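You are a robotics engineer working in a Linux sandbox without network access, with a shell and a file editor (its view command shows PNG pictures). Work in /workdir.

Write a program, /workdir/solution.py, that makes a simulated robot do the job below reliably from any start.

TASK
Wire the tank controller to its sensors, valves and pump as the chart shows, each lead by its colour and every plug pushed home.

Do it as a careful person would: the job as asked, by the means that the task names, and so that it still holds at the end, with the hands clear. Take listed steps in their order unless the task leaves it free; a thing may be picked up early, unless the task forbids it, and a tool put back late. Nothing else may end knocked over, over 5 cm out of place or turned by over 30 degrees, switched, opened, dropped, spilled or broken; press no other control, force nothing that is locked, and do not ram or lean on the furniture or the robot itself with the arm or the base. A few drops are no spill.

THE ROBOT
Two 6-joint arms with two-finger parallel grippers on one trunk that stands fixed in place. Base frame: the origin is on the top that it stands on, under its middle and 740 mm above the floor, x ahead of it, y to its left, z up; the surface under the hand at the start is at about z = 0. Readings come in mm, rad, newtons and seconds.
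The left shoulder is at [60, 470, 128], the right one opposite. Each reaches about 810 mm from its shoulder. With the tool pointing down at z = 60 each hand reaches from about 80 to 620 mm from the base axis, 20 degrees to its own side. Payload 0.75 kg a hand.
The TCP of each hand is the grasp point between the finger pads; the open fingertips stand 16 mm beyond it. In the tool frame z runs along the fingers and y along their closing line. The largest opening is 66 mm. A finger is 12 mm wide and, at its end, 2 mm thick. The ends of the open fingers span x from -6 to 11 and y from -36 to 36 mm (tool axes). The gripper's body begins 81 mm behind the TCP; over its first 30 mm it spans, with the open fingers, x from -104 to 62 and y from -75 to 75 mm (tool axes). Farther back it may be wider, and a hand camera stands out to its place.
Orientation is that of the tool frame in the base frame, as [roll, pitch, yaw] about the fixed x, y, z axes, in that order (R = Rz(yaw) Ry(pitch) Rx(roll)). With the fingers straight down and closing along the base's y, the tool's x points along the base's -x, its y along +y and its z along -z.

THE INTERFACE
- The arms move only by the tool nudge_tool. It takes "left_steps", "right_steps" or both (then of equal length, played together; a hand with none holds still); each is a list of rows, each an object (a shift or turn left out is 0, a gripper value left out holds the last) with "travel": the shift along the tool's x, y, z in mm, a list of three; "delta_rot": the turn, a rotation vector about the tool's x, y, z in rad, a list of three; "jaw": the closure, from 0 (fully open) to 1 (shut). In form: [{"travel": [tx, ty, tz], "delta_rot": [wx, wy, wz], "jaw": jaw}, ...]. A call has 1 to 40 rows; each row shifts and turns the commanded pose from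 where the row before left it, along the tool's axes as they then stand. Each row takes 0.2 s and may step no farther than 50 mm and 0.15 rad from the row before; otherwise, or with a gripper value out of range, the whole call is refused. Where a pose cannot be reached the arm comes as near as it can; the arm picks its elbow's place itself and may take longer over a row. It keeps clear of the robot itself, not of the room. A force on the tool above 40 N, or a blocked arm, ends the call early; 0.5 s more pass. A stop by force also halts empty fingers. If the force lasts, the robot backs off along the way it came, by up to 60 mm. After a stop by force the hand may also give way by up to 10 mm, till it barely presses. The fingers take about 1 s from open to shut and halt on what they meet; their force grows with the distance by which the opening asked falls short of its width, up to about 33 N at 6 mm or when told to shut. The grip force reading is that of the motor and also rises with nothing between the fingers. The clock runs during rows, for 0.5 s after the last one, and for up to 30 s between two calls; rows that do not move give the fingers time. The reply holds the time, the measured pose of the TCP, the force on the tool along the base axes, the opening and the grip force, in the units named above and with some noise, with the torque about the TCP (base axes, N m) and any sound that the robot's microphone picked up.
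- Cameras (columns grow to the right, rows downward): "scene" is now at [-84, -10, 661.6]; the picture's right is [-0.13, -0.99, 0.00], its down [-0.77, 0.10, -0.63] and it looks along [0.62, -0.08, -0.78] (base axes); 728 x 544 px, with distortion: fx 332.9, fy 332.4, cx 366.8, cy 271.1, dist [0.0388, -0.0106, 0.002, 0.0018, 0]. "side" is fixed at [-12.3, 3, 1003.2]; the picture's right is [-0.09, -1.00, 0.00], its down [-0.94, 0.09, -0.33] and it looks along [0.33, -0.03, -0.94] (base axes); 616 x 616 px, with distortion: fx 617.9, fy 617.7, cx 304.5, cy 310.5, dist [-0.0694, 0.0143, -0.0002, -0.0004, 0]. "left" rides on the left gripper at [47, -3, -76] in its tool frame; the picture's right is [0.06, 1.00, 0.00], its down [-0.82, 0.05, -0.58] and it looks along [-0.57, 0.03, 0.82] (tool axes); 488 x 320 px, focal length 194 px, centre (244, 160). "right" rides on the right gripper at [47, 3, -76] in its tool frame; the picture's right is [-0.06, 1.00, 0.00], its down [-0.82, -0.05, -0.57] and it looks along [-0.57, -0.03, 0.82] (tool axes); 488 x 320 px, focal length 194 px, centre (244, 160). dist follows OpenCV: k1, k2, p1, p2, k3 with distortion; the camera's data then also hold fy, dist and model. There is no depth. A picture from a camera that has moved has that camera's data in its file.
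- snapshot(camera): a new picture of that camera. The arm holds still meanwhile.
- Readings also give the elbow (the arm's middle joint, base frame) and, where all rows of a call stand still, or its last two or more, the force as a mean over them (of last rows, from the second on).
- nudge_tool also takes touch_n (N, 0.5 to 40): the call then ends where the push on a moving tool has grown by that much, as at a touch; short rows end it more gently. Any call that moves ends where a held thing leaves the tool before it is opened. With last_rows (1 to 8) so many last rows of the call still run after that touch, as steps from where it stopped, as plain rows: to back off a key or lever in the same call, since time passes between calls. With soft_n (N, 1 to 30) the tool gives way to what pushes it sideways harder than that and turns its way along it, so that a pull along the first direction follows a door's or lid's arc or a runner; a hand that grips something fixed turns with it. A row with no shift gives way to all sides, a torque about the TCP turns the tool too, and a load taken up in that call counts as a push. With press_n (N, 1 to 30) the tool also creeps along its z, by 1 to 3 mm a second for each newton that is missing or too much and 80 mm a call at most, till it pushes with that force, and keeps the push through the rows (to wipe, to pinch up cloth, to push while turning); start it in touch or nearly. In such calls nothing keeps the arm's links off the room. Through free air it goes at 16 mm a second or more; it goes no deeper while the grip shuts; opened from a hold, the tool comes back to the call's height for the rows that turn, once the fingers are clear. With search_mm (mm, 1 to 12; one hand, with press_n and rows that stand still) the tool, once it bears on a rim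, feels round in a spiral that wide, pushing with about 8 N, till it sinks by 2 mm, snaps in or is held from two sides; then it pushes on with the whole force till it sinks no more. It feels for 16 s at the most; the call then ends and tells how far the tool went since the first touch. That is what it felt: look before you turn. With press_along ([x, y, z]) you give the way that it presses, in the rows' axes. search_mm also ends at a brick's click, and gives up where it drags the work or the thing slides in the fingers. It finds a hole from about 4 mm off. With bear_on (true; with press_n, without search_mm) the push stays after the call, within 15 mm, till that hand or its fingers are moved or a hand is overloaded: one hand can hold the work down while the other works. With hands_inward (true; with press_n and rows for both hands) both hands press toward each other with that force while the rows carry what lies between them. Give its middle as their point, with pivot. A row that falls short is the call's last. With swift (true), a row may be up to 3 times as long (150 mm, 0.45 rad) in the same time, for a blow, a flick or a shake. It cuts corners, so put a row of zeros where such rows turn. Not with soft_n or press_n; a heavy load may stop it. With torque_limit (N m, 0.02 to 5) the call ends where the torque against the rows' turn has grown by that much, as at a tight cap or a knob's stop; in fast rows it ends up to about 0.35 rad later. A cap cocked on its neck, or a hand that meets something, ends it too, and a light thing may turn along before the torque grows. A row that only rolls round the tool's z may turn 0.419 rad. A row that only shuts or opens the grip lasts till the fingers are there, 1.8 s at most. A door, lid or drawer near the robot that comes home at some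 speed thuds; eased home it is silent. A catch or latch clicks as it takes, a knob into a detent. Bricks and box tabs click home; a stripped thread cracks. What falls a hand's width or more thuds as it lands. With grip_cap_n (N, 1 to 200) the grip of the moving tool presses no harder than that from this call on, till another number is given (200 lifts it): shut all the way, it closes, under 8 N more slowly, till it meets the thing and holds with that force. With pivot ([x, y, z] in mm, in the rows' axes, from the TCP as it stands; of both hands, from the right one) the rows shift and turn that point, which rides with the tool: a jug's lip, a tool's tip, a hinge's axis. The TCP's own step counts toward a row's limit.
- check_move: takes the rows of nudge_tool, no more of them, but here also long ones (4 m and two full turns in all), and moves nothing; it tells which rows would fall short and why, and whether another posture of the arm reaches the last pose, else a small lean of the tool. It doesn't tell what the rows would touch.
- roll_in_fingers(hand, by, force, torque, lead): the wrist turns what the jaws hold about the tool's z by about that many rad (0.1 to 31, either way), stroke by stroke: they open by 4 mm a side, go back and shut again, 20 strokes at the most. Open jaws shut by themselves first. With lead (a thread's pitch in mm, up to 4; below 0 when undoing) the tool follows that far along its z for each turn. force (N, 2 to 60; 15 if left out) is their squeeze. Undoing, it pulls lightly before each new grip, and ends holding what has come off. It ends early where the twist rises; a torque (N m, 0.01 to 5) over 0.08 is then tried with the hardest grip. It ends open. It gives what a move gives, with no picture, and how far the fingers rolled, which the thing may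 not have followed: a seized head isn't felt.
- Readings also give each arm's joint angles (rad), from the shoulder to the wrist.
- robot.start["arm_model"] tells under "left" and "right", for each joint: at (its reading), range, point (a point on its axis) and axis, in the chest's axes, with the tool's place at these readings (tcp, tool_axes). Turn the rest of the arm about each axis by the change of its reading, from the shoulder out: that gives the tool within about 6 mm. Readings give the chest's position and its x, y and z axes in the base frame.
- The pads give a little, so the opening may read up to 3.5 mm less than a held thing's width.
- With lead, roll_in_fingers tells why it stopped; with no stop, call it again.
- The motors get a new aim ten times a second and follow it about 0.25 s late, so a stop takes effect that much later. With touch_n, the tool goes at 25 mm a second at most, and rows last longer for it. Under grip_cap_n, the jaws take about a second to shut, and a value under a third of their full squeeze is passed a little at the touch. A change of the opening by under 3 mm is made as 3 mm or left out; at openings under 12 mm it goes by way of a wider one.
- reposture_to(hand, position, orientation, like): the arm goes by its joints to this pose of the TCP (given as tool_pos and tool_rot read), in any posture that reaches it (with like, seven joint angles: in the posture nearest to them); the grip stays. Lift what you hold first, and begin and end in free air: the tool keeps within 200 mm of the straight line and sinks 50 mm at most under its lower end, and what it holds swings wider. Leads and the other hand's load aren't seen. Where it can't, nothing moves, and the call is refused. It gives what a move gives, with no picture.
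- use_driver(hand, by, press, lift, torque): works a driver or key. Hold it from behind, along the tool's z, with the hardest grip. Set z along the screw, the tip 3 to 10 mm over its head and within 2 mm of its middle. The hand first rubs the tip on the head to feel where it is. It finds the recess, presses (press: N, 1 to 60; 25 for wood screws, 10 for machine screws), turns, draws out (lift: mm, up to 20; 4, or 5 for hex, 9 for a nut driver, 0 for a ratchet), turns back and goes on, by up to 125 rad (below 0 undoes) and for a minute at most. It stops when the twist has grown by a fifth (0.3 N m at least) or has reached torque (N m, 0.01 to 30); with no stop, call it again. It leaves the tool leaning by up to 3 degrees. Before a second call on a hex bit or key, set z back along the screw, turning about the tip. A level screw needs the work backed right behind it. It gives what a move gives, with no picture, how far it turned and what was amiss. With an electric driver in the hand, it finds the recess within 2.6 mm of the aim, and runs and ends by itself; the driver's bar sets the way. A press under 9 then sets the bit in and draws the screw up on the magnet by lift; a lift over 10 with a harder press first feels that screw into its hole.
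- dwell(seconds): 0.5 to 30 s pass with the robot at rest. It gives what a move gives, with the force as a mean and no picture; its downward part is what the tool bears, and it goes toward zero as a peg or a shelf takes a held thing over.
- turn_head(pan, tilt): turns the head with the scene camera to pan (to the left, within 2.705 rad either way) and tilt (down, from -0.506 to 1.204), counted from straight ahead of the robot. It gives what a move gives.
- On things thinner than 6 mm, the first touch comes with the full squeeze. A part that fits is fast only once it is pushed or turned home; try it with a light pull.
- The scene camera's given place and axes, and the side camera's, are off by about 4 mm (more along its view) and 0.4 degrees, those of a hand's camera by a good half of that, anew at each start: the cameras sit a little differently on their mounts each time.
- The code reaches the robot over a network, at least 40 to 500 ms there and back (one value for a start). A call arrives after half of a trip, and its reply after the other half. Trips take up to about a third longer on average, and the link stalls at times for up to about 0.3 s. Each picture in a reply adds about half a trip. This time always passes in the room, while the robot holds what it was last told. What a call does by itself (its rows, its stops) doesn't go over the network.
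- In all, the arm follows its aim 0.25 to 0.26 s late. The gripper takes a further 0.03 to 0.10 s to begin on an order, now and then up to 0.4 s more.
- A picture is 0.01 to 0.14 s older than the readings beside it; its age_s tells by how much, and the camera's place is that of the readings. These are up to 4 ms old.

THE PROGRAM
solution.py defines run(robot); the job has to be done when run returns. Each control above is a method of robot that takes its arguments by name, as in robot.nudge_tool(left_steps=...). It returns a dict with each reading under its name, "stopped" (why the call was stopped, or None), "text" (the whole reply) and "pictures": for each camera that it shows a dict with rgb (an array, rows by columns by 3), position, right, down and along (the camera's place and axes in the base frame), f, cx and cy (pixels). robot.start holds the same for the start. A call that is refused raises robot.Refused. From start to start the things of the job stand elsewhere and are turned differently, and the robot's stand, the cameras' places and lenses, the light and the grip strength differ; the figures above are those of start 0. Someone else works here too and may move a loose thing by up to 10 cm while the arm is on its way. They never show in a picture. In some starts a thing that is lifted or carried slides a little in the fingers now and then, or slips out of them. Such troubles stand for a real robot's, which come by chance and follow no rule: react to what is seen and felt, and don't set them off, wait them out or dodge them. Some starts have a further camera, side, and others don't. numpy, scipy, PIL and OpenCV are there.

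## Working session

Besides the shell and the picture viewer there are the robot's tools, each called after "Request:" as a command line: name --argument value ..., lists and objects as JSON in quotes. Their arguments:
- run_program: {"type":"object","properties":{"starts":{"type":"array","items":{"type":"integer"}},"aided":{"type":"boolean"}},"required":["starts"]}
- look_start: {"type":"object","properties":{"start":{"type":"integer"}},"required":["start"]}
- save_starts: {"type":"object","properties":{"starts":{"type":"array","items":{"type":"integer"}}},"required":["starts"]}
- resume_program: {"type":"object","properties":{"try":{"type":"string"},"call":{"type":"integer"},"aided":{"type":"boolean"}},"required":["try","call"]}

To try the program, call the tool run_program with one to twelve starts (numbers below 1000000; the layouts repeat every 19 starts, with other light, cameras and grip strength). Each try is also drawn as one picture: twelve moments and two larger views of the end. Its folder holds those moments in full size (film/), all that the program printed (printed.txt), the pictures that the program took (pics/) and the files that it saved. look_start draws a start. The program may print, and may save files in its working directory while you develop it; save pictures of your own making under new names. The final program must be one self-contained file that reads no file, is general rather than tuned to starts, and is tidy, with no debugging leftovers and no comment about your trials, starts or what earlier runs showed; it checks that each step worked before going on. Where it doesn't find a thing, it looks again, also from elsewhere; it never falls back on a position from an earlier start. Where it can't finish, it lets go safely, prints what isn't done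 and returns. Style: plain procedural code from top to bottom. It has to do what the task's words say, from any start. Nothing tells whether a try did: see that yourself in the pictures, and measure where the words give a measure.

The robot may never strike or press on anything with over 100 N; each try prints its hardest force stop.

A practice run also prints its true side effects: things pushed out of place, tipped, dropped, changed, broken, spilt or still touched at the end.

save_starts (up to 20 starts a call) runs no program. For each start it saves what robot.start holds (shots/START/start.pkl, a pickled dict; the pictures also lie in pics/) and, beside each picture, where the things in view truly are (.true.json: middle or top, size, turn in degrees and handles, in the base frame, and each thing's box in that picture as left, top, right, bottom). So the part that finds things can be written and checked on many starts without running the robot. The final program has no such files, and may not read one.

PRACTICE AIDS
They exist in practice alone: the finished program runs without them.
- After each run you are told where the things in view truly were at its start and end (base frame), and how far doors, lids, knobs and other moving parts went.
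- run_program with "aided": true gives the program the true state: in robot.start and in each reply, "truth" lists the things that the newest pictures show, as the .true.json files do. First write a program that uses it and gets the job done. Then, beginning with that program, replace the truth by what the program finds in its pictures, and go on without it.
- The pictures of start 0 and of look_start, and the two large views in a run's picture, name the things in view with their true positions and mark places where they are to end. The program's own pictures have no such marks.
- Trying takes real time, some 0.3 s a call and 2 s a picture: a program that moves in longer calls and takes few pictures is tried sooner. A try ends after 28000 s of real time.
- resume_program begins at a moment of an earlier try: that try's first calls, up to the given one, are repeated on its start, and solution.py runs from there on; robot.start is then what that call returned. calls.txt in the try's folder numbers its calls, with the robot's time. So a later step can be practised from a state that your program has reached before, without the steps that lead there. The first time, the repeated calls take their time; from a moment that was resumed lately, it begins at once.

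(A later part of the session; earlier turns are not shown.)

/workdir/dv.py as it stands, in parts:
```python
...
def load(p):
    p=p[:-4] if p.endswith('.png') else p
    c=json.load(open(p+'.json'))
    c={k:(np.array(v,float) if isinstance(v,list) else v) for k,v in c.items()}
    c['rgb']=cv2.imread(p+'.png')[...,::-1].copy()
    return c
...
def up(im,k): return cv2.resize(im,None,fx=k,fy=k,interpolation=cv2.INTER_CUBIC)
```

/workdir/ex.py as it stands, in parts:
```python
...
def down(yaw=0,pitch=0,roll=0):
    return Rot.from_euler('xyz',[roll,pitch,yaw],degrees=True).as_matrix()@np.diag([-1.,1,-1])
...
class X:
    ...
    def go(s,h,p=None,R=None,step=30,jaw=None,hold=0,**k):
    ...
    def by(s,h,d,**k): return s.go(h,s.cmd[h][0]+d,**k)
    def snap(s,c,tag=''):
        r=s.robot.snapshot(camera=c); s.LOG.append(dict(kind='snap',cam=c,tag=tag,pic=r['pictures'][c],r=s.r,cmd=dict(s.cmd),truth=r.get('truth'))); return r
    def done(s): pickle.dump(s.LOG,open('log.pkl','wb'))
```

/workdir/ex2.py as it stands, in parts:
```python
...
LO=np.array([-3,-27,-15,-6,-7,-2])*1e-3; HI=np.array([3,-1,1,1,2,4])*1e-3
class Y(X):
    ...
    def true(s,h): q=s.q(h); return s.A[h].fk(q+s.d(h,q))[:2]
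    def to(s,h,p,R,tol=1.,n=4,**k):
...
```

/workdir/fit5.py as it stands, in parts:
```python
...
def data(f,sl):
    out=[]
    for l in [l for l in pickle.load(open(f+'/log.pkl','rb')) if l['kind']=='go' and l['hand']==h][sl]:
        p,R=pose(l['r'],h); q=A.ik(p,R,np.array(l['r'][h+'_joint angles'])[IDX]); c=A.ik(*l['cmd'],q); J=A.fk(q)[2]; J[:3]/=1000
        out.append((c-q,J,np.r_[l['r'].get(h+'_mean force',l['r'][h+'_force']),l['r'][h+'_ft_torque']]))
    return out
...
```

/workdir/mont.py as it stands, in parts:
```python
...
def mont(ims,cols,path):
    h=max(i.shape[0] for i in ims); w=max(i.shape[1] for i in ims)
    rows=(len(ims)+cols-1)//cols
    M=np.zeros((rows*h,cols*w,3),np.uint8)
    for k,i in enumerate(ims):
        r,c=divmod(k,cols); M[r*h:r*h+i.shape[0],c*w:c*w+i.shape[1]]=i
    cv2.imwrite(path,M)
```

```bash
cd /workdir; cat dv.py; cat edge.py; cat mont.py; cat runs/007_start0/printed.txt; cat runs/007_start0/calls.txt | tail -30; ls runs/007_start0/pics
```

```text
import numpy as np, cv2, json, pickle, glob, os
from mont import mont
from scipy.spatial.transform import Rotation as Rot
def load(p):
    p=p[:-4] if p.endswith('.png') else p
    c=json.load(open(p+'.json'))
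    c={k:(np.array(v,float) if isinstance(v,list) else v) for k,v in c.items()}
    c['rgb']=cv2.imread(p+'.png')[...,::-1].copy()
    return c
def axes(c):
    U,_,V=np.linalg.svd(np.array([c['right'],c['down'],c['along']]).T); return U@V
def proj(c,P):
    q=(np.asarray(P,float)-c['position'])@axes(c)
    x,y=q[...,0]/q[...,2],q[...,1]/q[...,2]
    if 'dist' in c:
        k1,k2,p1,p2,k3=c['dist']; r=x*x+y*y; g=1+r*(k1+r*(k2+r*k3))
        x,y=x*g+2*p1*x*y+p2*(r+2*x*x), y*g+p1*(r+2*y*y)+2*p2*x*y
    return np.stack([c['f']*x+c['cx'],c.get('fy',c['f'])*y+c['cy']],-1)
def ray(c,uv):
    K=np.array([[c['f'],0,c['cx']],[0,c.get('fy',c['f']),c['cy']],[0,0,1]])
    q=cv2.undistortPoints(np.array(uv,float).reshape(-1,1,2),K,c.get('dist',np.zeros(5))).reshape(-1,2)
    d=np.c_[q,np.ones(len(q))]@axes(c).T
    return (d/np.linalg.norm(d,axis=1,keepdims=True)).reshape(np.shape(uv)[:-1]+(3,))
def hit(c,uv,ax,val):
    d=ray(c,uv); return c['position']+d*((val-c['position'][ax])/d[...,ax])[...,None]
def warp(c,o,u,v,w,h):
    j,i=np.meshgrid(np.arange(w),np.arange(h))
    uv=proj(c,np.array(o)+j[...,None]*np.array(u)+i[...,None]*np.array(v)).astype(np.float32)
    return cv2.remap(c['rgb'],uv[...,0],uv[...,1],cv2.INTER_CUBIC)
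def save(n,rgb): cv2.imwrite('/workdir/v/'+n+'.png',np.ascontiguousarray(rgb[...,::-1]) if rgb.ndim==3 else rgb)
def up(im,k): return cv2.resize(im,None,fx=k,fy=k,interpolation=cv2.INTER_CUBIC)
from dv import *
from scipy.optimize import least_squares
from scipy.ndimage import map_coordinates as mc
np.set_printoptions(precision=2,suppress=True,linewidth=200)
def rect(c,u,v,a,b,n=5):
    c,u,v=map(np.array,(c,u,v)); P=[];N=[]
    for t in np.linspace(-.75,.75,n):
        for s in(-1,1):
            P+=[c+s*a*u+t*b*v,c+s*b*v+t*a*u]; N+=[-s*u,-s*v]
    return P,N
def ring(c,r,sg,n=16):
    D=[np.array([0,np.cos(a),np.sin(a)]) for a in np.arange(n)*2*np.pi/n]
    return [np.array(c)+r*d for d in D],[sg*d for d in D]
X_,Y_,Z_=np.eye(3)
def ctrl(m):
    w,hh,zl,w2,d2,x2,H,r1,r2=m; P=[];N=[];F=[]
    for y in(90,45,0,-45,-90):
        for (p,n),f in((rect((0,y,zl),Y_,Z_,w,hh),-X_),(rect((x2,y,H),Y_,X_,w2,d2),Z_),(ring((0,y,38),r1,1),-X_),(ring((0,y,38),r2,-1),-X_)):
            P+=p;N+=n;F+=[f]*len(p)
    return np.array(P),np.array(N),np.array(F)
M0=np.array([9,8,61.3,10,9,15.3,75.2,7.25,9.5])
def moved(c,v):
    R=Rot.from_rotvec(v[3:6]).as_matrix()@axes(c); return dict(c,position=c['position']+v[:3],right=R[:,0],down=R[:,1],along=R[:,2])
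def measure(c,g,mask,P,N,F,r):
    T=np.cross(F,N); uv=proj(c,P); t=proj(c,P+T*.1)-uv; n=np.c_[-t[:,1],t[:,0]]; n/=np.linalg.norm(n,axis=1)[:,None]
    n*=np.sign((n*(proj(c,P+N*.1)-uv)).sum(1))[:,None]
    s=np.arange(-r,r+.01,.25); Q=uv[:,None]+s[None,:,None]*n[:,None]
    I=lambda q:mc(g,[q[...,1],q[...,0]],order=3,mode='nearest',prefilter=False)
    D=I(Q+.5*n[:,None])-I(Q-.5*n[:,None])
    k=D.argmax(1); i=np.arange(len(P)); kk=np.clip(k,1,len(s)-2)
    a,b,d=D[i,kk-1],D[i,kk],D[i,kk+1]
    off=s[kk]+.25*np.clip(.5*(a-d)/np.minimum(a-2*b+d,-1e-6),-1,1)
    view=c['position']-P; cosv=(view*F).sum(1)/np.linalg.norm(view,axis=1)
    ok=(k==kk)&(b>6)&(mc(mask.astype(float),[uv[:,1],uv[:,0]],order=0,cval=0)>0)&(cosv>.3)&(view@c['along']<0)
    return ok,uv+off[:,None]*n,n
def fit(c,mask,P,N,F,rs=(4,3,2,1.5,1.2),v=None):
    g=c['rgb'][...,0].astype(float); v=np.zeros(6) if v is None else v
    for r in rs:
        ok,q,n=measure(moved(c,v),g,mask,P,N,F,r)
        s=least_squares(lambda v:np.r_[((proj(moved(c,v),P[ok])-q[ok])*n[ok]).sum(1),v[:3]/20,v[3:]/.1],v,loss='soft_l1',f_scale=.3,x_scale=[1,1,1,.01,.01,.01]); v=s.x
    return v,ok,q,n,np.median(abs(s.fun))
def coarse(c,mask,P,N,F,R=26):
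    g=cv2.GaussianBlur(c['rgb'][...,0].astype(np.float32),(0,0),1.2); gx=cv2.Sobel(g,-1,1,0)*mask; gy=cv2.Sobel(g,-1,0,1)*mask
    m=np.hypot(gx,gy)+30; gx/=m; gy/=m; best=(-1,None)
    for roll in np.radians([-6,-3,0,3,6]):
        k=moved(c,np.r_[0,0,0,roll*c['along']]); ok,q,n=measure(k,g,np.ones_like(mask),P,N,F,1); uv=proj(k,P)
        d=np.stack(np.meshgrid(np.arange(-R,R+1),np.arange(-R,R+1)),-1).reshape(-1,2)
        Q=np.round(uv[None]+d[:,None]).astype(int); x=np.clip(Q[...,0],0,487); y=np.clip(Q[...,1],0,319)
        sc=(gx[y,x]*n[:,0]+gy[y,x]*n[:,1]).sum(1); j=sc.argmax()
        if sc[j]>best[0]: best=(sc[j],np.r_[0,0,0,roll*c['along']-d[j,0]/194*c['down']*.9+d[j,1]/194*c['right']*.9])
    return best[1]
import cv2,sys,numpy as np
def mont(ims,cols,path):
    h=max(i.shape[0] for i in ims); w=max(i.shape[1] for i in ims)
    rows=(len(ims)+cols-1)//cols
    M=np.zeros((rows*h,cols*w,3),np.uint8)
    for k,i in enumerate(ims):
        r,c=divmod(k,cols); M[r*h:r*h+i.shape[0],c*w:c*w+i.shape[1]]=i
    cv2.imwrite(path,M)
go left [384.3  70.7  49.2] at [382.7  71.7  51.9] err [-1.6  1.   2.7] [0.01 0.14 0.18] t 45.4 F [-2.9, 3.7, 0.3] w 13.6 32.9 
       ([394.0, 71.0, 40.0], 91) [383.5  70.3  50.6] [-0.4 -0.3  0.3] [0.14, 0.07, 0.04]
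go left [387.3  71.2  49.2] at [385.2  72.4  50.9] err [-2.1  1.2  1.7] [0.01 0.14 0.06] t 47.4 F [-4.1, 5.0, 0.8] w 13.6 32.9 
       ([396.0, 72.0, 39.0], 91) [386.   71.   49.6] [-0.4 -0.3  0.2] [0.1, 0.05, 0.05]
go left [392.5  74.4  50. ] at [386.2  72.3  51. ] err [-6.3 -2.1  1. ] [-0.09  0.52 -0.29] t 49.3 F [-6.3, 6.2, 1.6] w 13.6 33.3 
       ([397.0, 72.0, 39.0], 91) [387.   70.9  49.7] [-0.5 -0.2  0.3] [-0.09, -0.11, 0.03]
go left [397.6  77.7  50.8] at [386.8  72.3  51. ] err [-10.8  -5.4   0.2] [-0.12  0.79 -0.81] t 51.3 F [-6.2, 3.7, 1.2] w 13.6 33.1 
       ([398.0, 72.0, 39.0], 91) [387.6  70.9  49.7] [-0.5 -0.2  0.3] [0.09, 0.08, 0.01]
go left [402.8  81.1  51.7] at [387.3  72.4  50.9] err [-15.5  -8.7  -0.8] [-0.09  0.96 -1.26] t 53.3 F [-8.1, 5.8, 0.7] w 13.6 33.0 
       ([399.0, 72.0, 39.0], 92) [388.1  71.   49.6] [-0.5 -0.3  0.4] [0.0, 0.17, 0.04]
go left [407.9  84.5  52.5] at [388.   72.1  50.9] err [-19.9 -12.4  -1.6] [-0.07  1.18 -1.7 ] t 55.2 F [-8.5, 2.2, 3.1] w 13.6 32.4 
       ([399.0, 72.0, 39.0], 92) [388.8  70.7  49.6] [-0.5 -0.4  0.4] [0.19, 0.1, 0.11]
go left [413.   87.9  53.3] at [388.1  72.3  50.9] err [-24.9 -15.6  -2.4] [-0.11  1.39 -2.51] t 57.2 F [-11.5, 3.3, -0.7] w 13.6 32.9 
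       ([399.0, 72.0, 39.0], 92) [388.9  70.9  49.6] [-0.6 -0.4  0.1] [-0.13, 0.01, -0.05]
go left [418.   91.5  54.1] at [388.8  72.6  50.7] err [-29.2 -18.9  -3.4] [-0.15  1.66 -2.74] t 59.1 F [-11.1, -0.1, 0.9] w 13.6 32.2 
       ([400.0, 72.0, 39.0], 92) [389.6  71.2  49.4] [-0.6 -0.4  0.4] [0.13, 0.19, 0.04]
go left [423.   95.1  55. ] at [389.1  72.7  50.7] err [-33.9 -22.4  -4.3] [-0.14  1.94 -3.36] t 61.2 F [-14.6, 2.9, -1.4] w 13.6 32.8 
       ([400.0, 72.0, 39.0], 92) [389.8  71.3  49.4] [-0.6 -0.4  0.3] [-0.17, 0.07, -0.05]
go left [427.9  98.7  55.8] at [389.3  72.7  50.7] err [-38.6 -26.   -5.1] [-0.13  2.16 -3.75] t 63.2 F [-14.1, 0.4, 0.0] w 13.6 33.0 
       ([400.0, 72.0, 39.0], 92) [390.1  71.3  49.4] [-0.6 -0.5  0.4] [0.01, 0.27, 0.02]
go left [432.8 102.5  56.7] at [389.6  72.6  50.8] err [-43.2 -29.9  -5.9] [-0.13  2.43 -4.25] t 65.2 F [-17.7, 4.2, -0.9] w 13.6 33.4 
       ([401.0, 72.0, 39.0], 92) [390.3  71.2  49.5] [-0.6 -0.5  0.4] [-0.04, 0.13, -0.02]
go left [437.7 106.3  57.5] at [390.1  72.6  50.8] err [-47.6 -33.7  -6.7] [-0.24  2.64 -4.67] t 67.1 F [-17.9, 1.5, 0.2] w 13.6 33.0 
       ([401.0, 72.0, 39.0], 92) [390.8  71.2  49.5] [-0.7 -0.5  0.5] [0.09, 0.31, 0.08]
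go left [442.5 110.1  58.4] at [390.5  72.7  50.7] err [-52.  -37.4  -7.7] [-0.24  2.92 -5.29] t 69.0 F [-21.3, 2.4, -1.0] w 13.6 32.6 
       ([401.0, 72.0, 39.0], 92) [391.2  71.3  49.4] [-0.7 -0.5  0.4] [-0.02, 0.15, -0.1]
[-21.69, 2.6, 0.15]
       ([402.0, 72.0, 39.0], 92) [391.6  71.2  49.4] [-0.8 -0.4  0.5] [-0.06, 0.06, -0.03]
35 42.9 s nudge_tool
36 44.0 s nudge_tool
37 45.4 s nudge_tool
38 45.8 s snapshot
39 47.4 s nudge_tool
40 47.7 s snapshot
41 49.3 s nudge_tool
42 49.7 s snapshot
43 51.3 s nudge_tool
44 51.6 s snapshot
45 53.3 s nudge_tool
46 53.6 s snapshot
47 55.2 s nudge_tool
48 55.5 s snapshot
49 57.2 s nudge_tool
50 57.5 s snapshot
51 59.1 s nudge_tool
52 59.5 s snapshot
53 61.2 s nudge_tool
54 61.5 s snapshot
55 63.2 s nudge_tool
56 63.5 s snapshot
57 65.2 s nudge_tool
58 65.5 s snapshot
59 67.1 s nudge_tool
60 67.4 s snapshot
61 69.0 s nudge_tool
62 69.4 s snapshot
63 78.4 s dwell
64 78.7 s snapshot
047_left.json
047_left.png
049_left.json
049_left.png
052_left.json
052_left.png
054_left.json
054_left.png
056_left.json
056_left.png
059_left.json
059_left.png
061_left.json
061_left.png
063_left.json
063_left.png
066_left.json
066_left.png
068_left.json
068_left.png
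070_left.json
070_left.png
073_left.json
073_left.png
075_left.json
075_left.png
078_left.json
078_left.png
```

```bash
cd /workdir; python -c "
from dv import *
fs=['047','052','061','078']
ims=[up(cv2.imread('runs/007_start0/pics/%s_left.png'%f)[::-1,::-1][40:260,120:370],3) for f in fs]
mont(ims,2,'v/a.png')
"; ls runs/007_start0 runs/007_start0/film
```

```text
runs/007_start0:
calls.txt
film
film.png
log.pkl
pics
printed.txt
solution.py

runs/007_start0/film:
00_43s.png
01_49s.png
02_49s.png
03_55s.png
04_55s.png
05_61s.png
06_61s.png
07_67s.png
08_67s.png
09_78s.png
10_78s.png
11_79s.png
```

View /workdir/v/a.png

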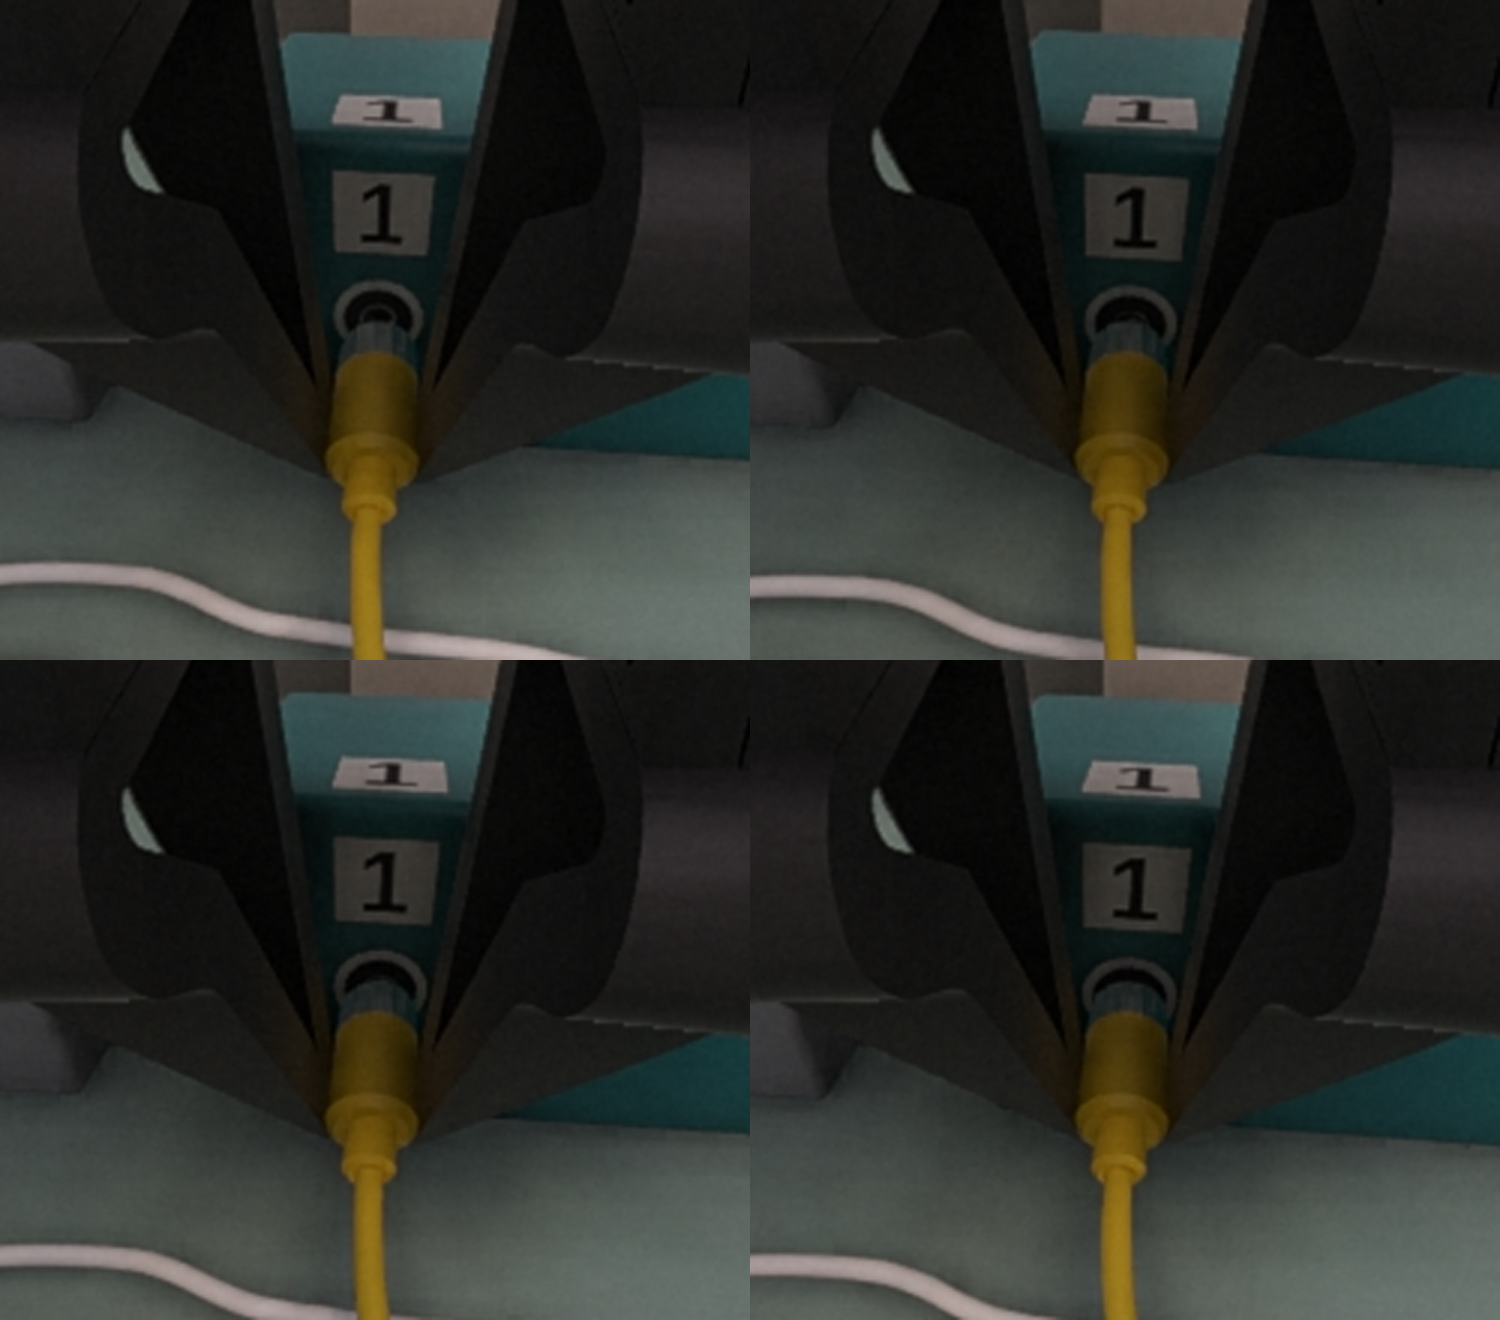

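View /workdir/runs/007_start0/film.png

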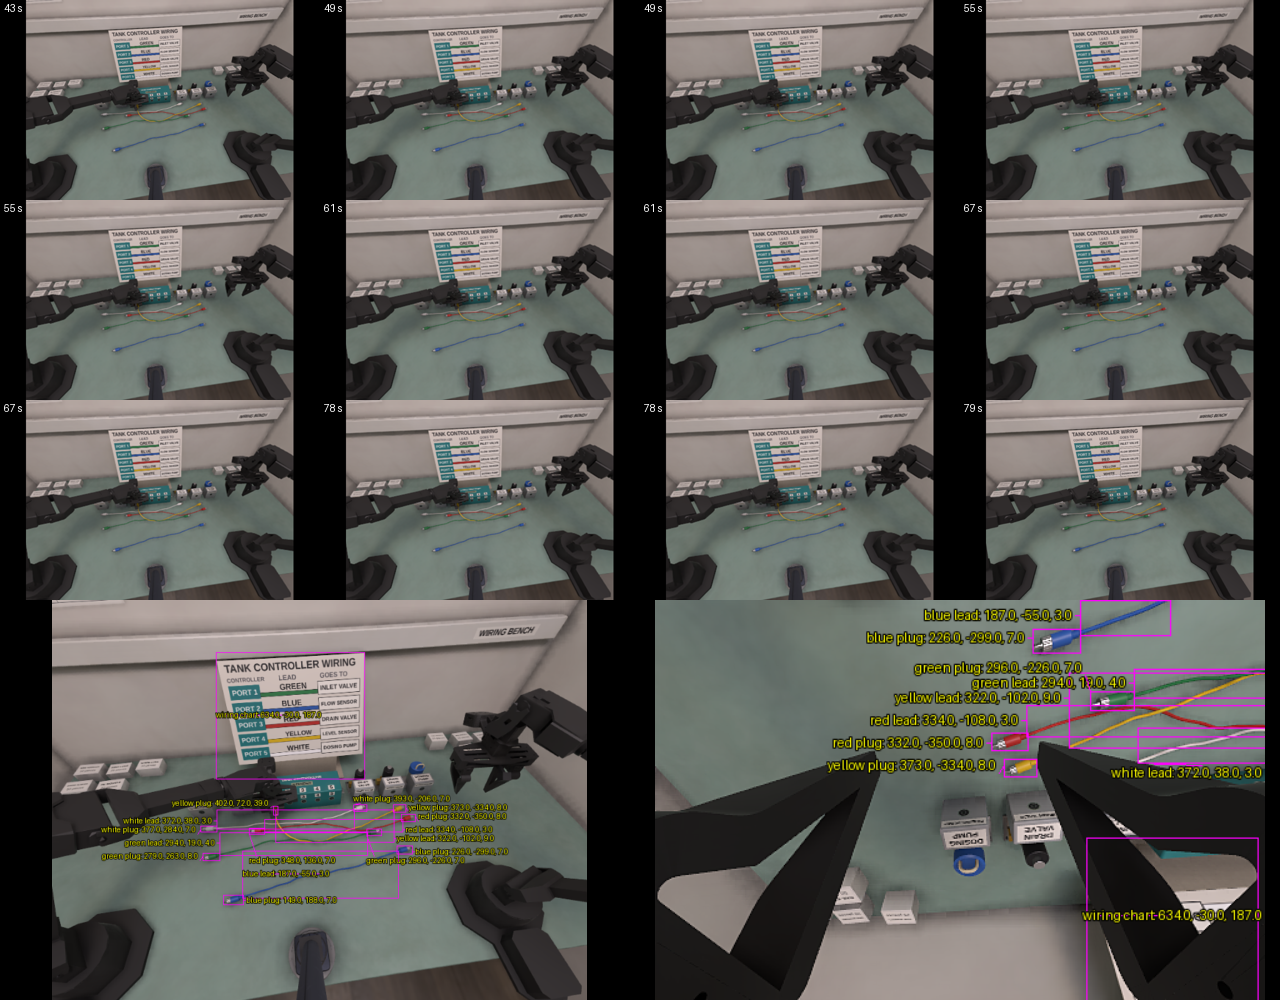

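```bash
cd /workdir; cat > solution.py <<'E'
import sys; sys.path.insert(0,'/workdir')
from ex2 import *
def run(robot):
    x=Y(robot); h='left'; A=x.A[h]
    L=pickle.load(open('/workdir/runs/007_start0/log.pkl','rb')); x.cmd=L[-1]['cmd']; x.r=L[-1]['r']
    def rep():
        r=x.snap(h); p,R=x.true(h); print('      ',[t for t in r['truth'] if t['name']=='yellow plug'][0], p.round(1),np.degrees(Rot.from_matrix(R@down(0,-15).T).as_rotvec()).round(1),x.r[h+'_ft_torque'])
    K=np.array([75,250,250,70,135,9.])
    for k in range(6):
        q=x.q(h); c=A.ik(*x.cmd[h],q); J=A.fk(q)[2][:3]/1000
        x.go(h,*A.fk(c+J.T@[2.,0,0]/K)[:2],hold=2); rep()
        if x.r['stopped']: break
    q=x.q(h)
    x.go(h,*A.fk(q+(LO+HI)/2)[:2],step=10,hold=3); rep()
    x.go(h,jaw=0.6,hold=3); rep()
    x.by(h,[-10,0,40]); rep()
    x.to(h,[400,71,110],down(0,-35),n=1); rep()
    x.go(h,jaw=0); rep()
    x.to(h,[390,91,110],down(-60,-15),n=1); rep()
    x.to(h,[400,91,90],down(-90,0),n=1); rep()
    x.done()
E
```

```text
(no output)
```

Request:
resume_program --try "007_start0" --call 63 --aided true

```text
start 0: the program ran to its end; ended at 101 s after 20 calls; force stops 0; side effects: none; picture: runs/008_start0/film.png
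truly, at the start (base frame, mm): blue lead middle [187.0, -55.0, 3.0]; blue plug middle [149.0, 188.0, 7.0], turned -178.0 degrees; blue plug middle [226.0, -299.0, 7.0], turned -177.0 degrees; yellow lead middle [309.0, -96.0, 4.0]; yellow plug middle [255.0, 143.0, 7.0], turned -173.0 degrees; yellow plug middle [375.0, -331.0, 7.0], turned -173.0 degrees; green lead middle [283.0, 17.0, 4.0]; green plug middle [278.0, 261.0, 7.0], turned -176.0 degrees; green plug middle [296.0, -226.0, 7.0], turned -174.0 degrees; red lead middle [335.0, -108.0, 3.0]; red plug middle [348.0, 136.0, 7.0], turned 170.0 degrees; red plug middle [333.0, -349.0, 7.0], turned -171.0 degrees; white lead middle [372.0, 38.0, 3.0]; white plug middle [377.0, 284.0, 7.0], turned 169.0 degrees; white plug middle [393.0, -206.0, 7.0], turned -176.0 degrees; wiring chart middle [634.0, -30.0, 187.0], turned -90.0 degrees
truly, at the end (base frame, mm): blue lead middle [187.0, -55.0, 3.0]; blue plug middle [149.0, 188.0, 7.0], turned -178.0 degrees; blue plug middle [226.0, -299.0, 7.0], turned -177.0 degrees; yellow lead middle [324.0, -101.0, 10.0]; yellow plug middle [406.0, 72.0, 40.0], turned 89.0 degrees; yellow plug middle [373.0, -334.0, 8.0], turned -162.0 degrees; green lead middle [296.0, 19.0, 4.0]; green plug middle [279.0, 263.0, 8.0], turned -171.0 degrees; green plug middle [296.0, -226.0, 7.0], turned -173.0 degrees; red lead middle [334.0, -108.0, 3.0]; red plug middle [348.0, 136.0, 7.0], turned -180.0 degrees; red plug middle [332.0, -350.0, 8.0], turned -166.0 degrees; white lead middle [372.0, 38.0, 3.0]; white plug middle [377.0, 284.0, 7.0], turned 169.0 degrees; white plug middle [393.0, -206.0, 7.0], turned -176.0 degrees; wiring chart middle [634.0, -30.0, 187.0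], turned -90.0 degrees
'stops so far: 1']
       {'name': 'yellow plug', 'centre': [406.0, 72.0, 40.0], 'size': [15.0, 15.0, 48.0], 'yaw': 87.0, 'tilt': 90, 'foot_top_z': [32.0, 48.0]} [395.5  71.3  50.7] [-0.8 -0.9  0.2] [-0.15, 0.12, -0.03]
go left [397.2  70.1  61.6] at [395.4  72.   52.4] err [-1.8  1.9 -9.2] [ 0.77  0.64 -0.05] t 88.5 F [2.0, -3.5, -2.3] w 26.4 0.1 
    ['stops so far: 1']
       {'name': 'yellow plug', 'centre': [406.0, 72.0, 40.0], 'size': [15.0, 15.0, 48.0], 'yaw': 89.0, 'tilt': 90, 'foot_top_z': [32.0, 48.0]} [396.1  70.5  51.1] [-1.1 -1.1  0.1] [0.15, 0.08, 0.04]
go left [387.2  70.1 101.6] at [387.2  75.   89.5] err [ -0.    4.9 -12.1] [0.88 0.54 0.27] t 90.2 F [0.2, -0.7, -3.1] w 26.4 0.0 
    ['stops so far: 1']
       {'name': 'yellow plug', 'centre': [406.0, 72.0, 40.0], 'size': [15.0, 15.0, 48.0], 'yaw': 89.0, 'tilt': 90, 'foot_top_z': [32.0, 48.0]} [388.3  73.5  88.8] [-1.  -1.3  0.6] [-0.08, -0.11, -0.03]
go left [398.3  72.6 122.3] at [399.   73.6 114.3] err [ 0.7  1.  -8. ] [ 0.57  0.74 -0.01] t 92.2 F [3.5, -7.2, -0.7] w 26.4 0.0 
    ['stops so far: 1']
    true err [ 0.6 -1.2  6.3] [-1.  -0.4 -0.3]
       {'name': 'yellow plug', 'centre': [406.0, 72.0, 40.0], 'size': [15.0, 15.0, 48.0], 'yaw': 89.0, 'tilt': 90, 'foot_top_z': [32.0, 48.0]} [400.6  69.8 116.3] [ -1.  -20.4  -0.1] [0.09, 0.08, 0.08]
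go left [398.3  72.6 122.3] at [399.2  73.8 114.7] err [ 0.9  1.2 -7.6] [0.54 0.51 0.02] t 94.2 F [2.6, -4.2, -1.0] w 65.4 0.0 
    ['stops so far: 1']
       {'name': 'yellow plug', 'centre': [406.0, 72.0, 40.0], 'size': [15.0, 15.0, 48.0], 'yaw': 89.0, 'tilt': 90, 'foot_top_z': [32.0, 48.0]} [400.8  70.  116.7] [ -1.1 -20.6  -0.1] [-0.06, 0.04, -0.04]
go left [393.7  90.1 131.7] at [392.4  91.7 132.5] err [-1.3  1.6  0.8] [-0.23 -0.19  0.24] t 97.3 F [-3.1, 4.7, -1.7] w 65.4 0.1 
    ['stops so far: 1']
    true err [ 2.4 -0.5 19.7] [-2.  -1.7  0.3]
       {'name': 'yellow plug', 'centre': [406.0, 72.0, 40.0], 'size': [15.0, 15.0, 48.0], 'yaw': 89.0, 'tilt': 90, 'foot_top_z': [32.0, 48.0]} [392.4  90.5 129.7] [ -0.9  -2.6 -59.7] [-0.09, -0.15, 0.02]
go left [401.6  88.   97.2] at [402.5  90.6  98.8] err [0.9 2.6 1.6] [-0.41 -0.09  0.22] t 99.9 F [-5.5, 6.3, -1.9] w 65.4 0.1 
    ['stops so far: 1']
    true err [ 3.  -0.2  6.6] [-0.8 -0.9 -0.1]
       {'name': 'yellow plug', 'centre': [406.0, 72.0, 40.0], 'size': [15.0, 15.0, 48.0], 'yaw': 89.0, 'tilt': 90, 'foot_top_z': [32.0, 48.0]} [403.   90.8  96.6] [ 11.9  10.5 -89.5] [-0.15, -0.05, 0.03]
```

```bash
cd /workdir; cat runs/008_start0/printed.txt | cut -c1-260 | head -40; ls runs/008_start0/pics; python -c "
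from dv import *
fs=sorted(glob.glob('runs/008_start0/pics/*left.png'))
ims=[up(cv2.imread(f)[::-1,::-1][30:290,100:390],2) for f in fs[-9:]]
mont(ims,3,'v/a.png')
"
```

```text
go left [447.3 114.   59.3] at [390.9  72.6  50.9] err [-56.4 -41.4  -8.4] [-0.27  3.31 -5.5 ] t 79.8 F [-21.2, -0.5, 0.6] w 13.6 32.9 
       {'name': 'yellow plug', 'centre': [402.0, 72.0, 39.0], 'size': [15.0, 15.0, 48.0], 'yaw': 59.0, 'tilt': 92, 'foot_top_z': [31.0, 48.0]} [391.6  71.2  49.6] [-0.8 -0.4  0.6] [0.12, 0.26, 0.05]
go left [452.1 118.   60.1] at [394.9  73.4  51.2] err [-57.2 -44.6  -8.9] [-0.29  3.   -6.55] t 81.8 F [-19.1, -1.0, -4.1] w 13.6 32.9 
    ['heard: snap']
       {'name': 'yellow plug', 'centre': [406.0, 72.0, 40.0], 'size': [15.0, 15.0, 48.0], 'yaw': 62.0, 'tilt': 91, 'foot_top_z': [32.0, 48.0]} [395.6  71.9  49.9] [-0.8 -1.   0.1] [-0.11, 0.43, -0.07]
go left [456.7 122.   61. ] at [394.8  72.8  51.9] err [-61.9 -49.2  -9.1] [-0.32  3.39 -6.94] t 83.8 F [-0.4, 0.7, 0.6] w 13.6 32.8 stopped in row 3 (left hand): the arm was blocked; the commanded pose is now the measured one
    ['stops so far: 1', 'stopped in row 3 (left hand): the arm was blocked; the commanded pose is now the measured one']
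       {'name': 'yellow plug', 'centre': [406.0, 72.0, 40.0], 'size': [15.0, 15.0, 48.0], 'yaw': 84.0, 'tilt': 90, 'foot_top_z': [32.0, 48.0]} [395.5  71.3  50.6] [-0.8 -0.9  0.2] [0.07, 0.05, 0.02]
go left [397.2  70.1  61.6] at [394.8  72.8  52. ] err [-2.4  2.7 -9.6] [1.03 0.89 0.02] t 86.2 F [0.2, 0.8, -5.5] w 13.6 33.1 
    ['stops so far: 1']
       {'name': 'yellow plug', 'centre': [406.0, 72.0, 40.0], 'size': [15.0, 15.0, 48.0], 'yaw': 87.0, 'tilt': 90, 'foot_top_z': [32.0, 48.0]} [395.5  71.3  50.7] [-0.8 -0.9  0.2] [-0.15, 0.12, -0.03]
go left [397.2  70.1  61.6] at [395.4  72.   52.4] err [-1.8  1.9 -9.2] [ 0.77  0.64 -0.05] t 88.5 F [2.0, -3.5, -2.3] w 26.4 0.1 
    ['stops so far: 1']
       {'name': 'yellow plug', 'centre': [406.0, 72.0, 40.0], 'size': [15.0, 15.0, 48.0], 'yaw': 89.0, 'tilt': 90, 'foot_top_z': [32.0, 48.0]} [396.1  70.5  51.1] [-1.1 -1.1  0.1] [0.15, 0.08, 0.04]
go left [387.2  70.1 101.6] at [387.2  75.   89.5] err [ -0.    4.9 -12.1] [0.88 0.54 0.27] t 90.2 F [0.2, -0.7, -3.1] w 26.4 0.0 
    ['stops so far: 1']
       {'name': 'yellow plug', 'centre': [406.0, 72.0, 40.0], 'size': [15.0, 15.0, 48.0], 'yaw': 89.0, 'tilt': 90, 'foot_top_z': [32.0, 48.0]} [388.3  73.5  88.8] [-1.  -1.3  0.6] [-0.08, -0.11, -0.03]
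go left [398.3  72.6 122.3] at [399.   73.6 114.3] err [ 0.7  1.  -8. ] [ 0.57  0.74 -0.01] t 92.2 F [3.5, -7.2, -0.7] w 26.4 0.0 
    ['stops so far: 1']
    true err [ 0.6 -1.2  6.3] [-1.  -0.4 -0.3]
       {'name': 'yellow plug', 'centre': [406.0, 72.0, 40.0], 'size': [15.0, 15.0, 48.0], 'yaw': 89.0, 'tilt': 90, 'foot_top_z': [32.0, 48.0]} [400.6  69.8 116.3] [ -1.  -20.4  -0.1] [0.09, 0.08, 0.08]
go left [398.3  72.6 122.3] at [399.2  73.8 114.7] err [ 0.9  1.2 -7.6] [0.54 0.51 0.02] t 94.2 F [2.6, -4.2, -1.0] w 65.4 0.0 
    ['stops so far: 1']
       {'name': 'yellow plug', 'centre': [406.0, 72.0, 40.0], 'size': [15.0, 15.0, 48.0], 'yaw': 89.0, 'tilt': 90, 'foot_top_z': [32.0, 48.0]} [400.8  70.  116.7] [ -1.1 -20.6  -0.1] [-0.06, 0.04, -0.04]
go left [393.7  90.1 131.7] at [392.4  91.7 132.5] err [-1.3  1.6  0.8] [-0.23 -0.19  0.24] t 97.3 F [-3.1, 4.7, -1.7] w 65.4 0.1 
    ['stops so far: 1']
    true err [ 2.4 -0.5 19.7] [-2.  -1.7  0.3]
       {'name': 'yellow plug', 'centre': [406.0, 72.0, 40.0], 'size': [15.0, 15.0, 48.0], 'yaw': 89.0, 'tilt': 90, 'foot_top_z': [32.0, 48.0]} [392.4  90.5 129.7] [ -0.9  -2.6 -59.7] [-0.09, -0.15, 0.02]
go left [401.6  88.   97.2] at [402.5  90.6  98.8] err [0.9 2.6 1.6] [-0.41 -0.09  0.22] t 99.9 F [-5.5, 6.3, -1.9] w 65.4 0.1 
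    ['stops so far: 1']
    true err [ 3.  -0.2  6.6] [-0.8 -0.9 -0.1]
       {'name': 'yellow plug', 'centre': [406.0, 72.0, 40.0], 'size': [15.0, 15.0, 48.0], 'yaw': 89.0, 'tilt': 90, 'foot_top_z': [32.0, 48.0]} [403.   90.8  96.6] [ 11.9  10.5 -89.5] [-0.15, -0.05, 0.03]
080_left.json
080_left.png
082_left.json
082_left.png
085_left.json
085_left.png
087_left.json
087_left.png
089_left.json
089_left.png
092_left.json
092_left.png
094_left.json
094_left.png
097_left.json
097_left.png
099_left.json
099_left.png
102_left.json
102_left.png
```

View /workdir/v/a.png

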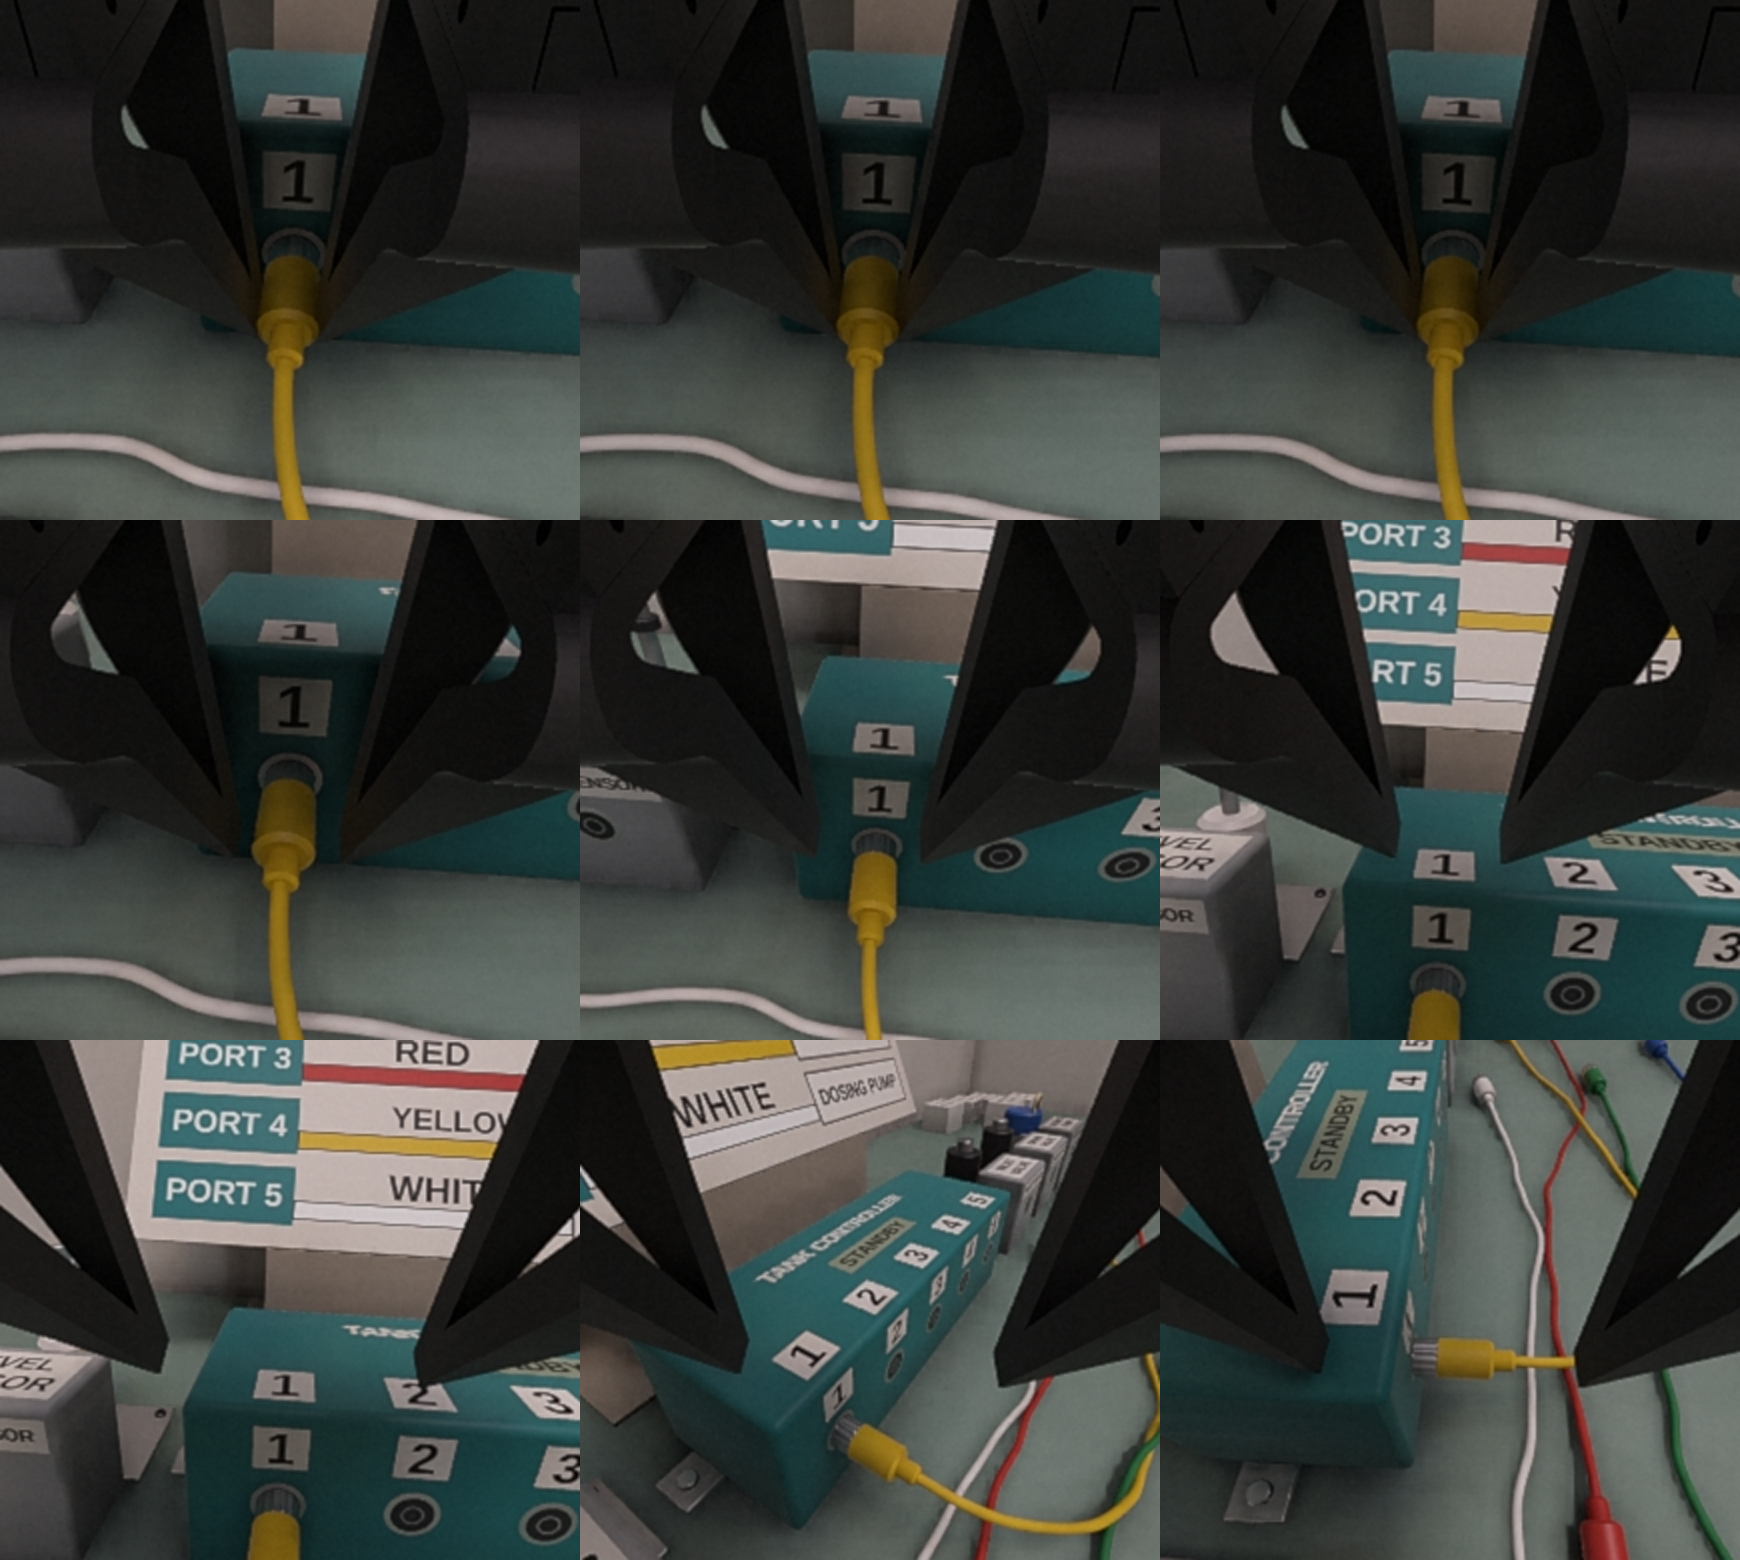

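```bash
cd /workdir; cat > solution.py <<'E'
import sys; sys.path.insert(0,'/workdir')
from ex2 import *
def run(robot):
    x=Y(robot); h='left'; A=x.A[h]
    L=pickle.load(open('/workdir/runs/005_start0/log.pkl','rb')); x.cmd=L[-1]['cmd']; x.r=L[-1]['r']
    def rep():
        r=x.snap(h); p,R=x.true(h); print('      ',[(t['centre'],t['tilt']) for t in r['truth'] if t['name']=='yellow plug'][0], p.round(1),np.degrees(Rot.from_matrix(R@down(0,-15).T).as_rotvec()).round(1),x.r[h+'_ft_torque'])
    for k in range(1): x.by(h,[3,0.5,0],hold=2); rep()
    d=x.true(h)[1].T@[1,0,0]
    x.r=robot.nudge_tool(left_steps=[{}]*10,press_n=30,press_along=list(d),search_mm=3); print(x.r['text']); rep()
    x.r=robot.dwell(seconds=1); print(x.r['text']); rep()
    x.r=robot.nudge_tool(left_steps=[{}]*20,press_n=30,press_along=list(d)); print(x.r['text']); rep()
    x.r=robot.dwell(seconds=1); print(x.r['text']); rep()
    x.done()
E
```

```text
(no output)
```

Request:
resume_program --try "005_start0" --call 36 --aided true

```text
start 0: the program ran to its end; ended at 72 s after 10 calls; force stops 1, the hardest at 40 N; side effects: tc yellow lead a is still touched; picture: runs/009_start0/film.png
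truly, at the start (base frame, mm): blue lead middle [187.0, -55.0, 3.0]; blue plug middle [149.0, 188.0, 7.0], turned -178.0 degrees; blue plug middle [226.0, -299.0, 7.0], turned -177.0 degrees; yellow lead middle [309.0, -96.0, 4.0]; yellow plug middle [255.0, 143.0, 7.0], turned -173.0 degrees; yellow plug middle [375.0, -331.0, 7.0], turned -173.0 degrees; green lead middle [283.0, 17.0, 4.0]; green plug middle [278.0, 261.0, 7.0], turned -176.0 degrees; green plug middle [296.0, -226.0, 7.0], turned -174.0 degrees; red lead middle [335.0, -108.0, 3.0]; red plug middle [348.0, 136.0, 7.0], turned 170.0 degrees; red plug middle [333.0, -349.0, 7.0], turned -171.0 degrees; white lead middle [372.0, 38.0, 3.0]; white plug middle [377.0, 284.0, 7.0], turned 169.0 degrees; white plug middle [393.0, -206.0, 7.0], turned -176.0 degrees; wiring chart middle [634.0, -30.0, 187.0], turned -90.0 degrees
truly, at the end (base frame, mm): blue lead middle [187.0, -55.0, 3.0]; blue plug middle [149.0, 188.0, 7.0], turned -178.0 degrees; blue plug middle [226.0, -299.0, 7.0], turned -177.0 degrees; yellow lead middle [322.0, -101.0, 8.0]; yellow plug middle [402.0, 71.0, 37.0], turned -28.0 degrees; yellow plug middle [372.0, -334.0, 8.0], turned -162.0 degrees; green lead middle [295.0, 19.0, 4.0]; green plug middle [279.0, 263.0, 8.0], turned -171.0 degrees; green plug middle [296.0, -226.0, 7.0], turned -173.0 degrees; red lead middle [334.0, -108.0, 3.0]; red plug middle [348.0, 136.0, 7.0], turned -180.0 degrees; red plug middle [332.0, -350.0, 8.0], turned -166.0 degrees; white lead middle [372.0, 38.0, 3.0]; white plug middle [377.0, 284.0, 7.0], turned 169.0 degrees; white plug middle [393.0, -206.0, 7.0], turned -176.0 degrees; wiring chart middle [634.0, -30.0, 187.0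], turned -90.0 degrees
_ft_torque: [-0.02, 0.0, -0.02]
right_grip_width: 66.0
right_gripper_force: 0.1
right_joint angles: [0.337, -0.524, 0.0, 2.011, 0.014, 1.655, 0.342]
right_elbow: [-33.0, -502.9, 418.0]
chest position: [-0.1, -0.0, 128.0]
chest axes: [[1.0, 0.0, 0.0001], [0.0, 1.0, 0.0], [-0.0001, 0.0, 1.0]]
head pan, tilt: [-0.133, 0.894]
       ([402.0, 71.0, 38.0], 95) [394.7  70.8  47.6] [-1.1  0.8  0.1] [0.12, 0.1, 0.12]
time_s: 69.2
left_tool_pos: [400.6, 71.6, 45.5]
left_tool_rot: [-3.098, 0.183, -3.075]
left_force: [0.2, 0.1, 4.0]
left_mean force: [-25.66, 12.41, 7.86]
left_ft_torque: [-0.02, 0.02, 0.05]
left_grip_width: 13.6
left_gripper_force: 32.5
left_joint angles: [0.913, 0.583, 0.0, 1.342, -0.143, 1.082, 1.033]
left_elbow: [192.1, 299.9, 346.0]
right_tool_pos: [248.6, -401.1, 243.1]
right_tool_rot: [3.129, -0.003, 3.136]
right_force: [-0.1, 0.4, -0.4]
right_mean force: [0.2, 0.36, 0.18]
right_ft_torque: [-0.01, -0.02, -0.01]
right_grip_width: 66.0
right_gripper_force: 0.1
right_joint angles: [0.337, -0.524, 0.0, 2.011, 0.014, 1.655, 0.342]
right_elbow: [-33.0, -502.9, 418.0]
left joints allow a turn about the tool's z of: [4.014, -1.92]
chest position: [0.0, -0.0, 128.0]
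chest axes: [[1.0, 0.0, 0.0001], [0.0, 1.0, 0.0], [-0.0001, 0.0, 1.0]]
head pan, tilt: [-0.133, 0.894]
stops so far: 1, the hardest at 40 N
stopped in row 9 (left hand): the force on the tool passed its limit at 40 N (the readings are from after the stop); the commanded pose is now the measured one
       ([402.0, 71.0, 37.0], 98) [401.1  70.7  43.8] [0.3 3.2 0.1] [-0.02, 0.02, 0.05]
time_s: 71.6
left_tool_pos: [400.6, 71.6, 45.5]
left_tool_rot: [-3.098, 0.183, -3.075]
left_force: [1.1, -0.5, 2.7]
left_mean force: [0.83, -0.76, 1.74]
left_ft_torque: [0.12, 0.15, 0.1]
left_grip_width: 13.6
left_gripper_force: 32.7
left_joint angles: [0.911, 0.583, 0.0, 1.342, -0.143, 1.082, 1.033]
left_elbow: [192.1, 299.9, 346.0]
right_tool_pos: [248.6, -401.1, 243.2]
right_tool_rot: [3.129, -0.003, 3.136]
right_force: [0.4, -0.5, 0.1]
right_mean force: [0.08, 0.38, -0.06]
right_ft_torque: [0.01, -0.01, -0.01]
right_grip_width: 66.0
right_gripper_force: 0.0
right_joint angles: [0.337, -0.524, 0.0, 2.011, 0.014, 1.655, 0.342]
right_elbow: [-33.0, -502.9, 418.0]
chest position: [-0.1, -0.0, 128.0]
chest axes: [[1.0, 0.0, 0.0], [0.0, 1.0, 0.0], [0.0, 0.0, 1.0]]
head pan, tilt: [-0.133, 0.894]
stops so far: 1, the hardest at 40 N
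       ([402.0, 71.0, 37.0], 98) [401.1  70.7  43.8] [0.3 3.2 0.1] [0.12, 0.15, 0.1]
```

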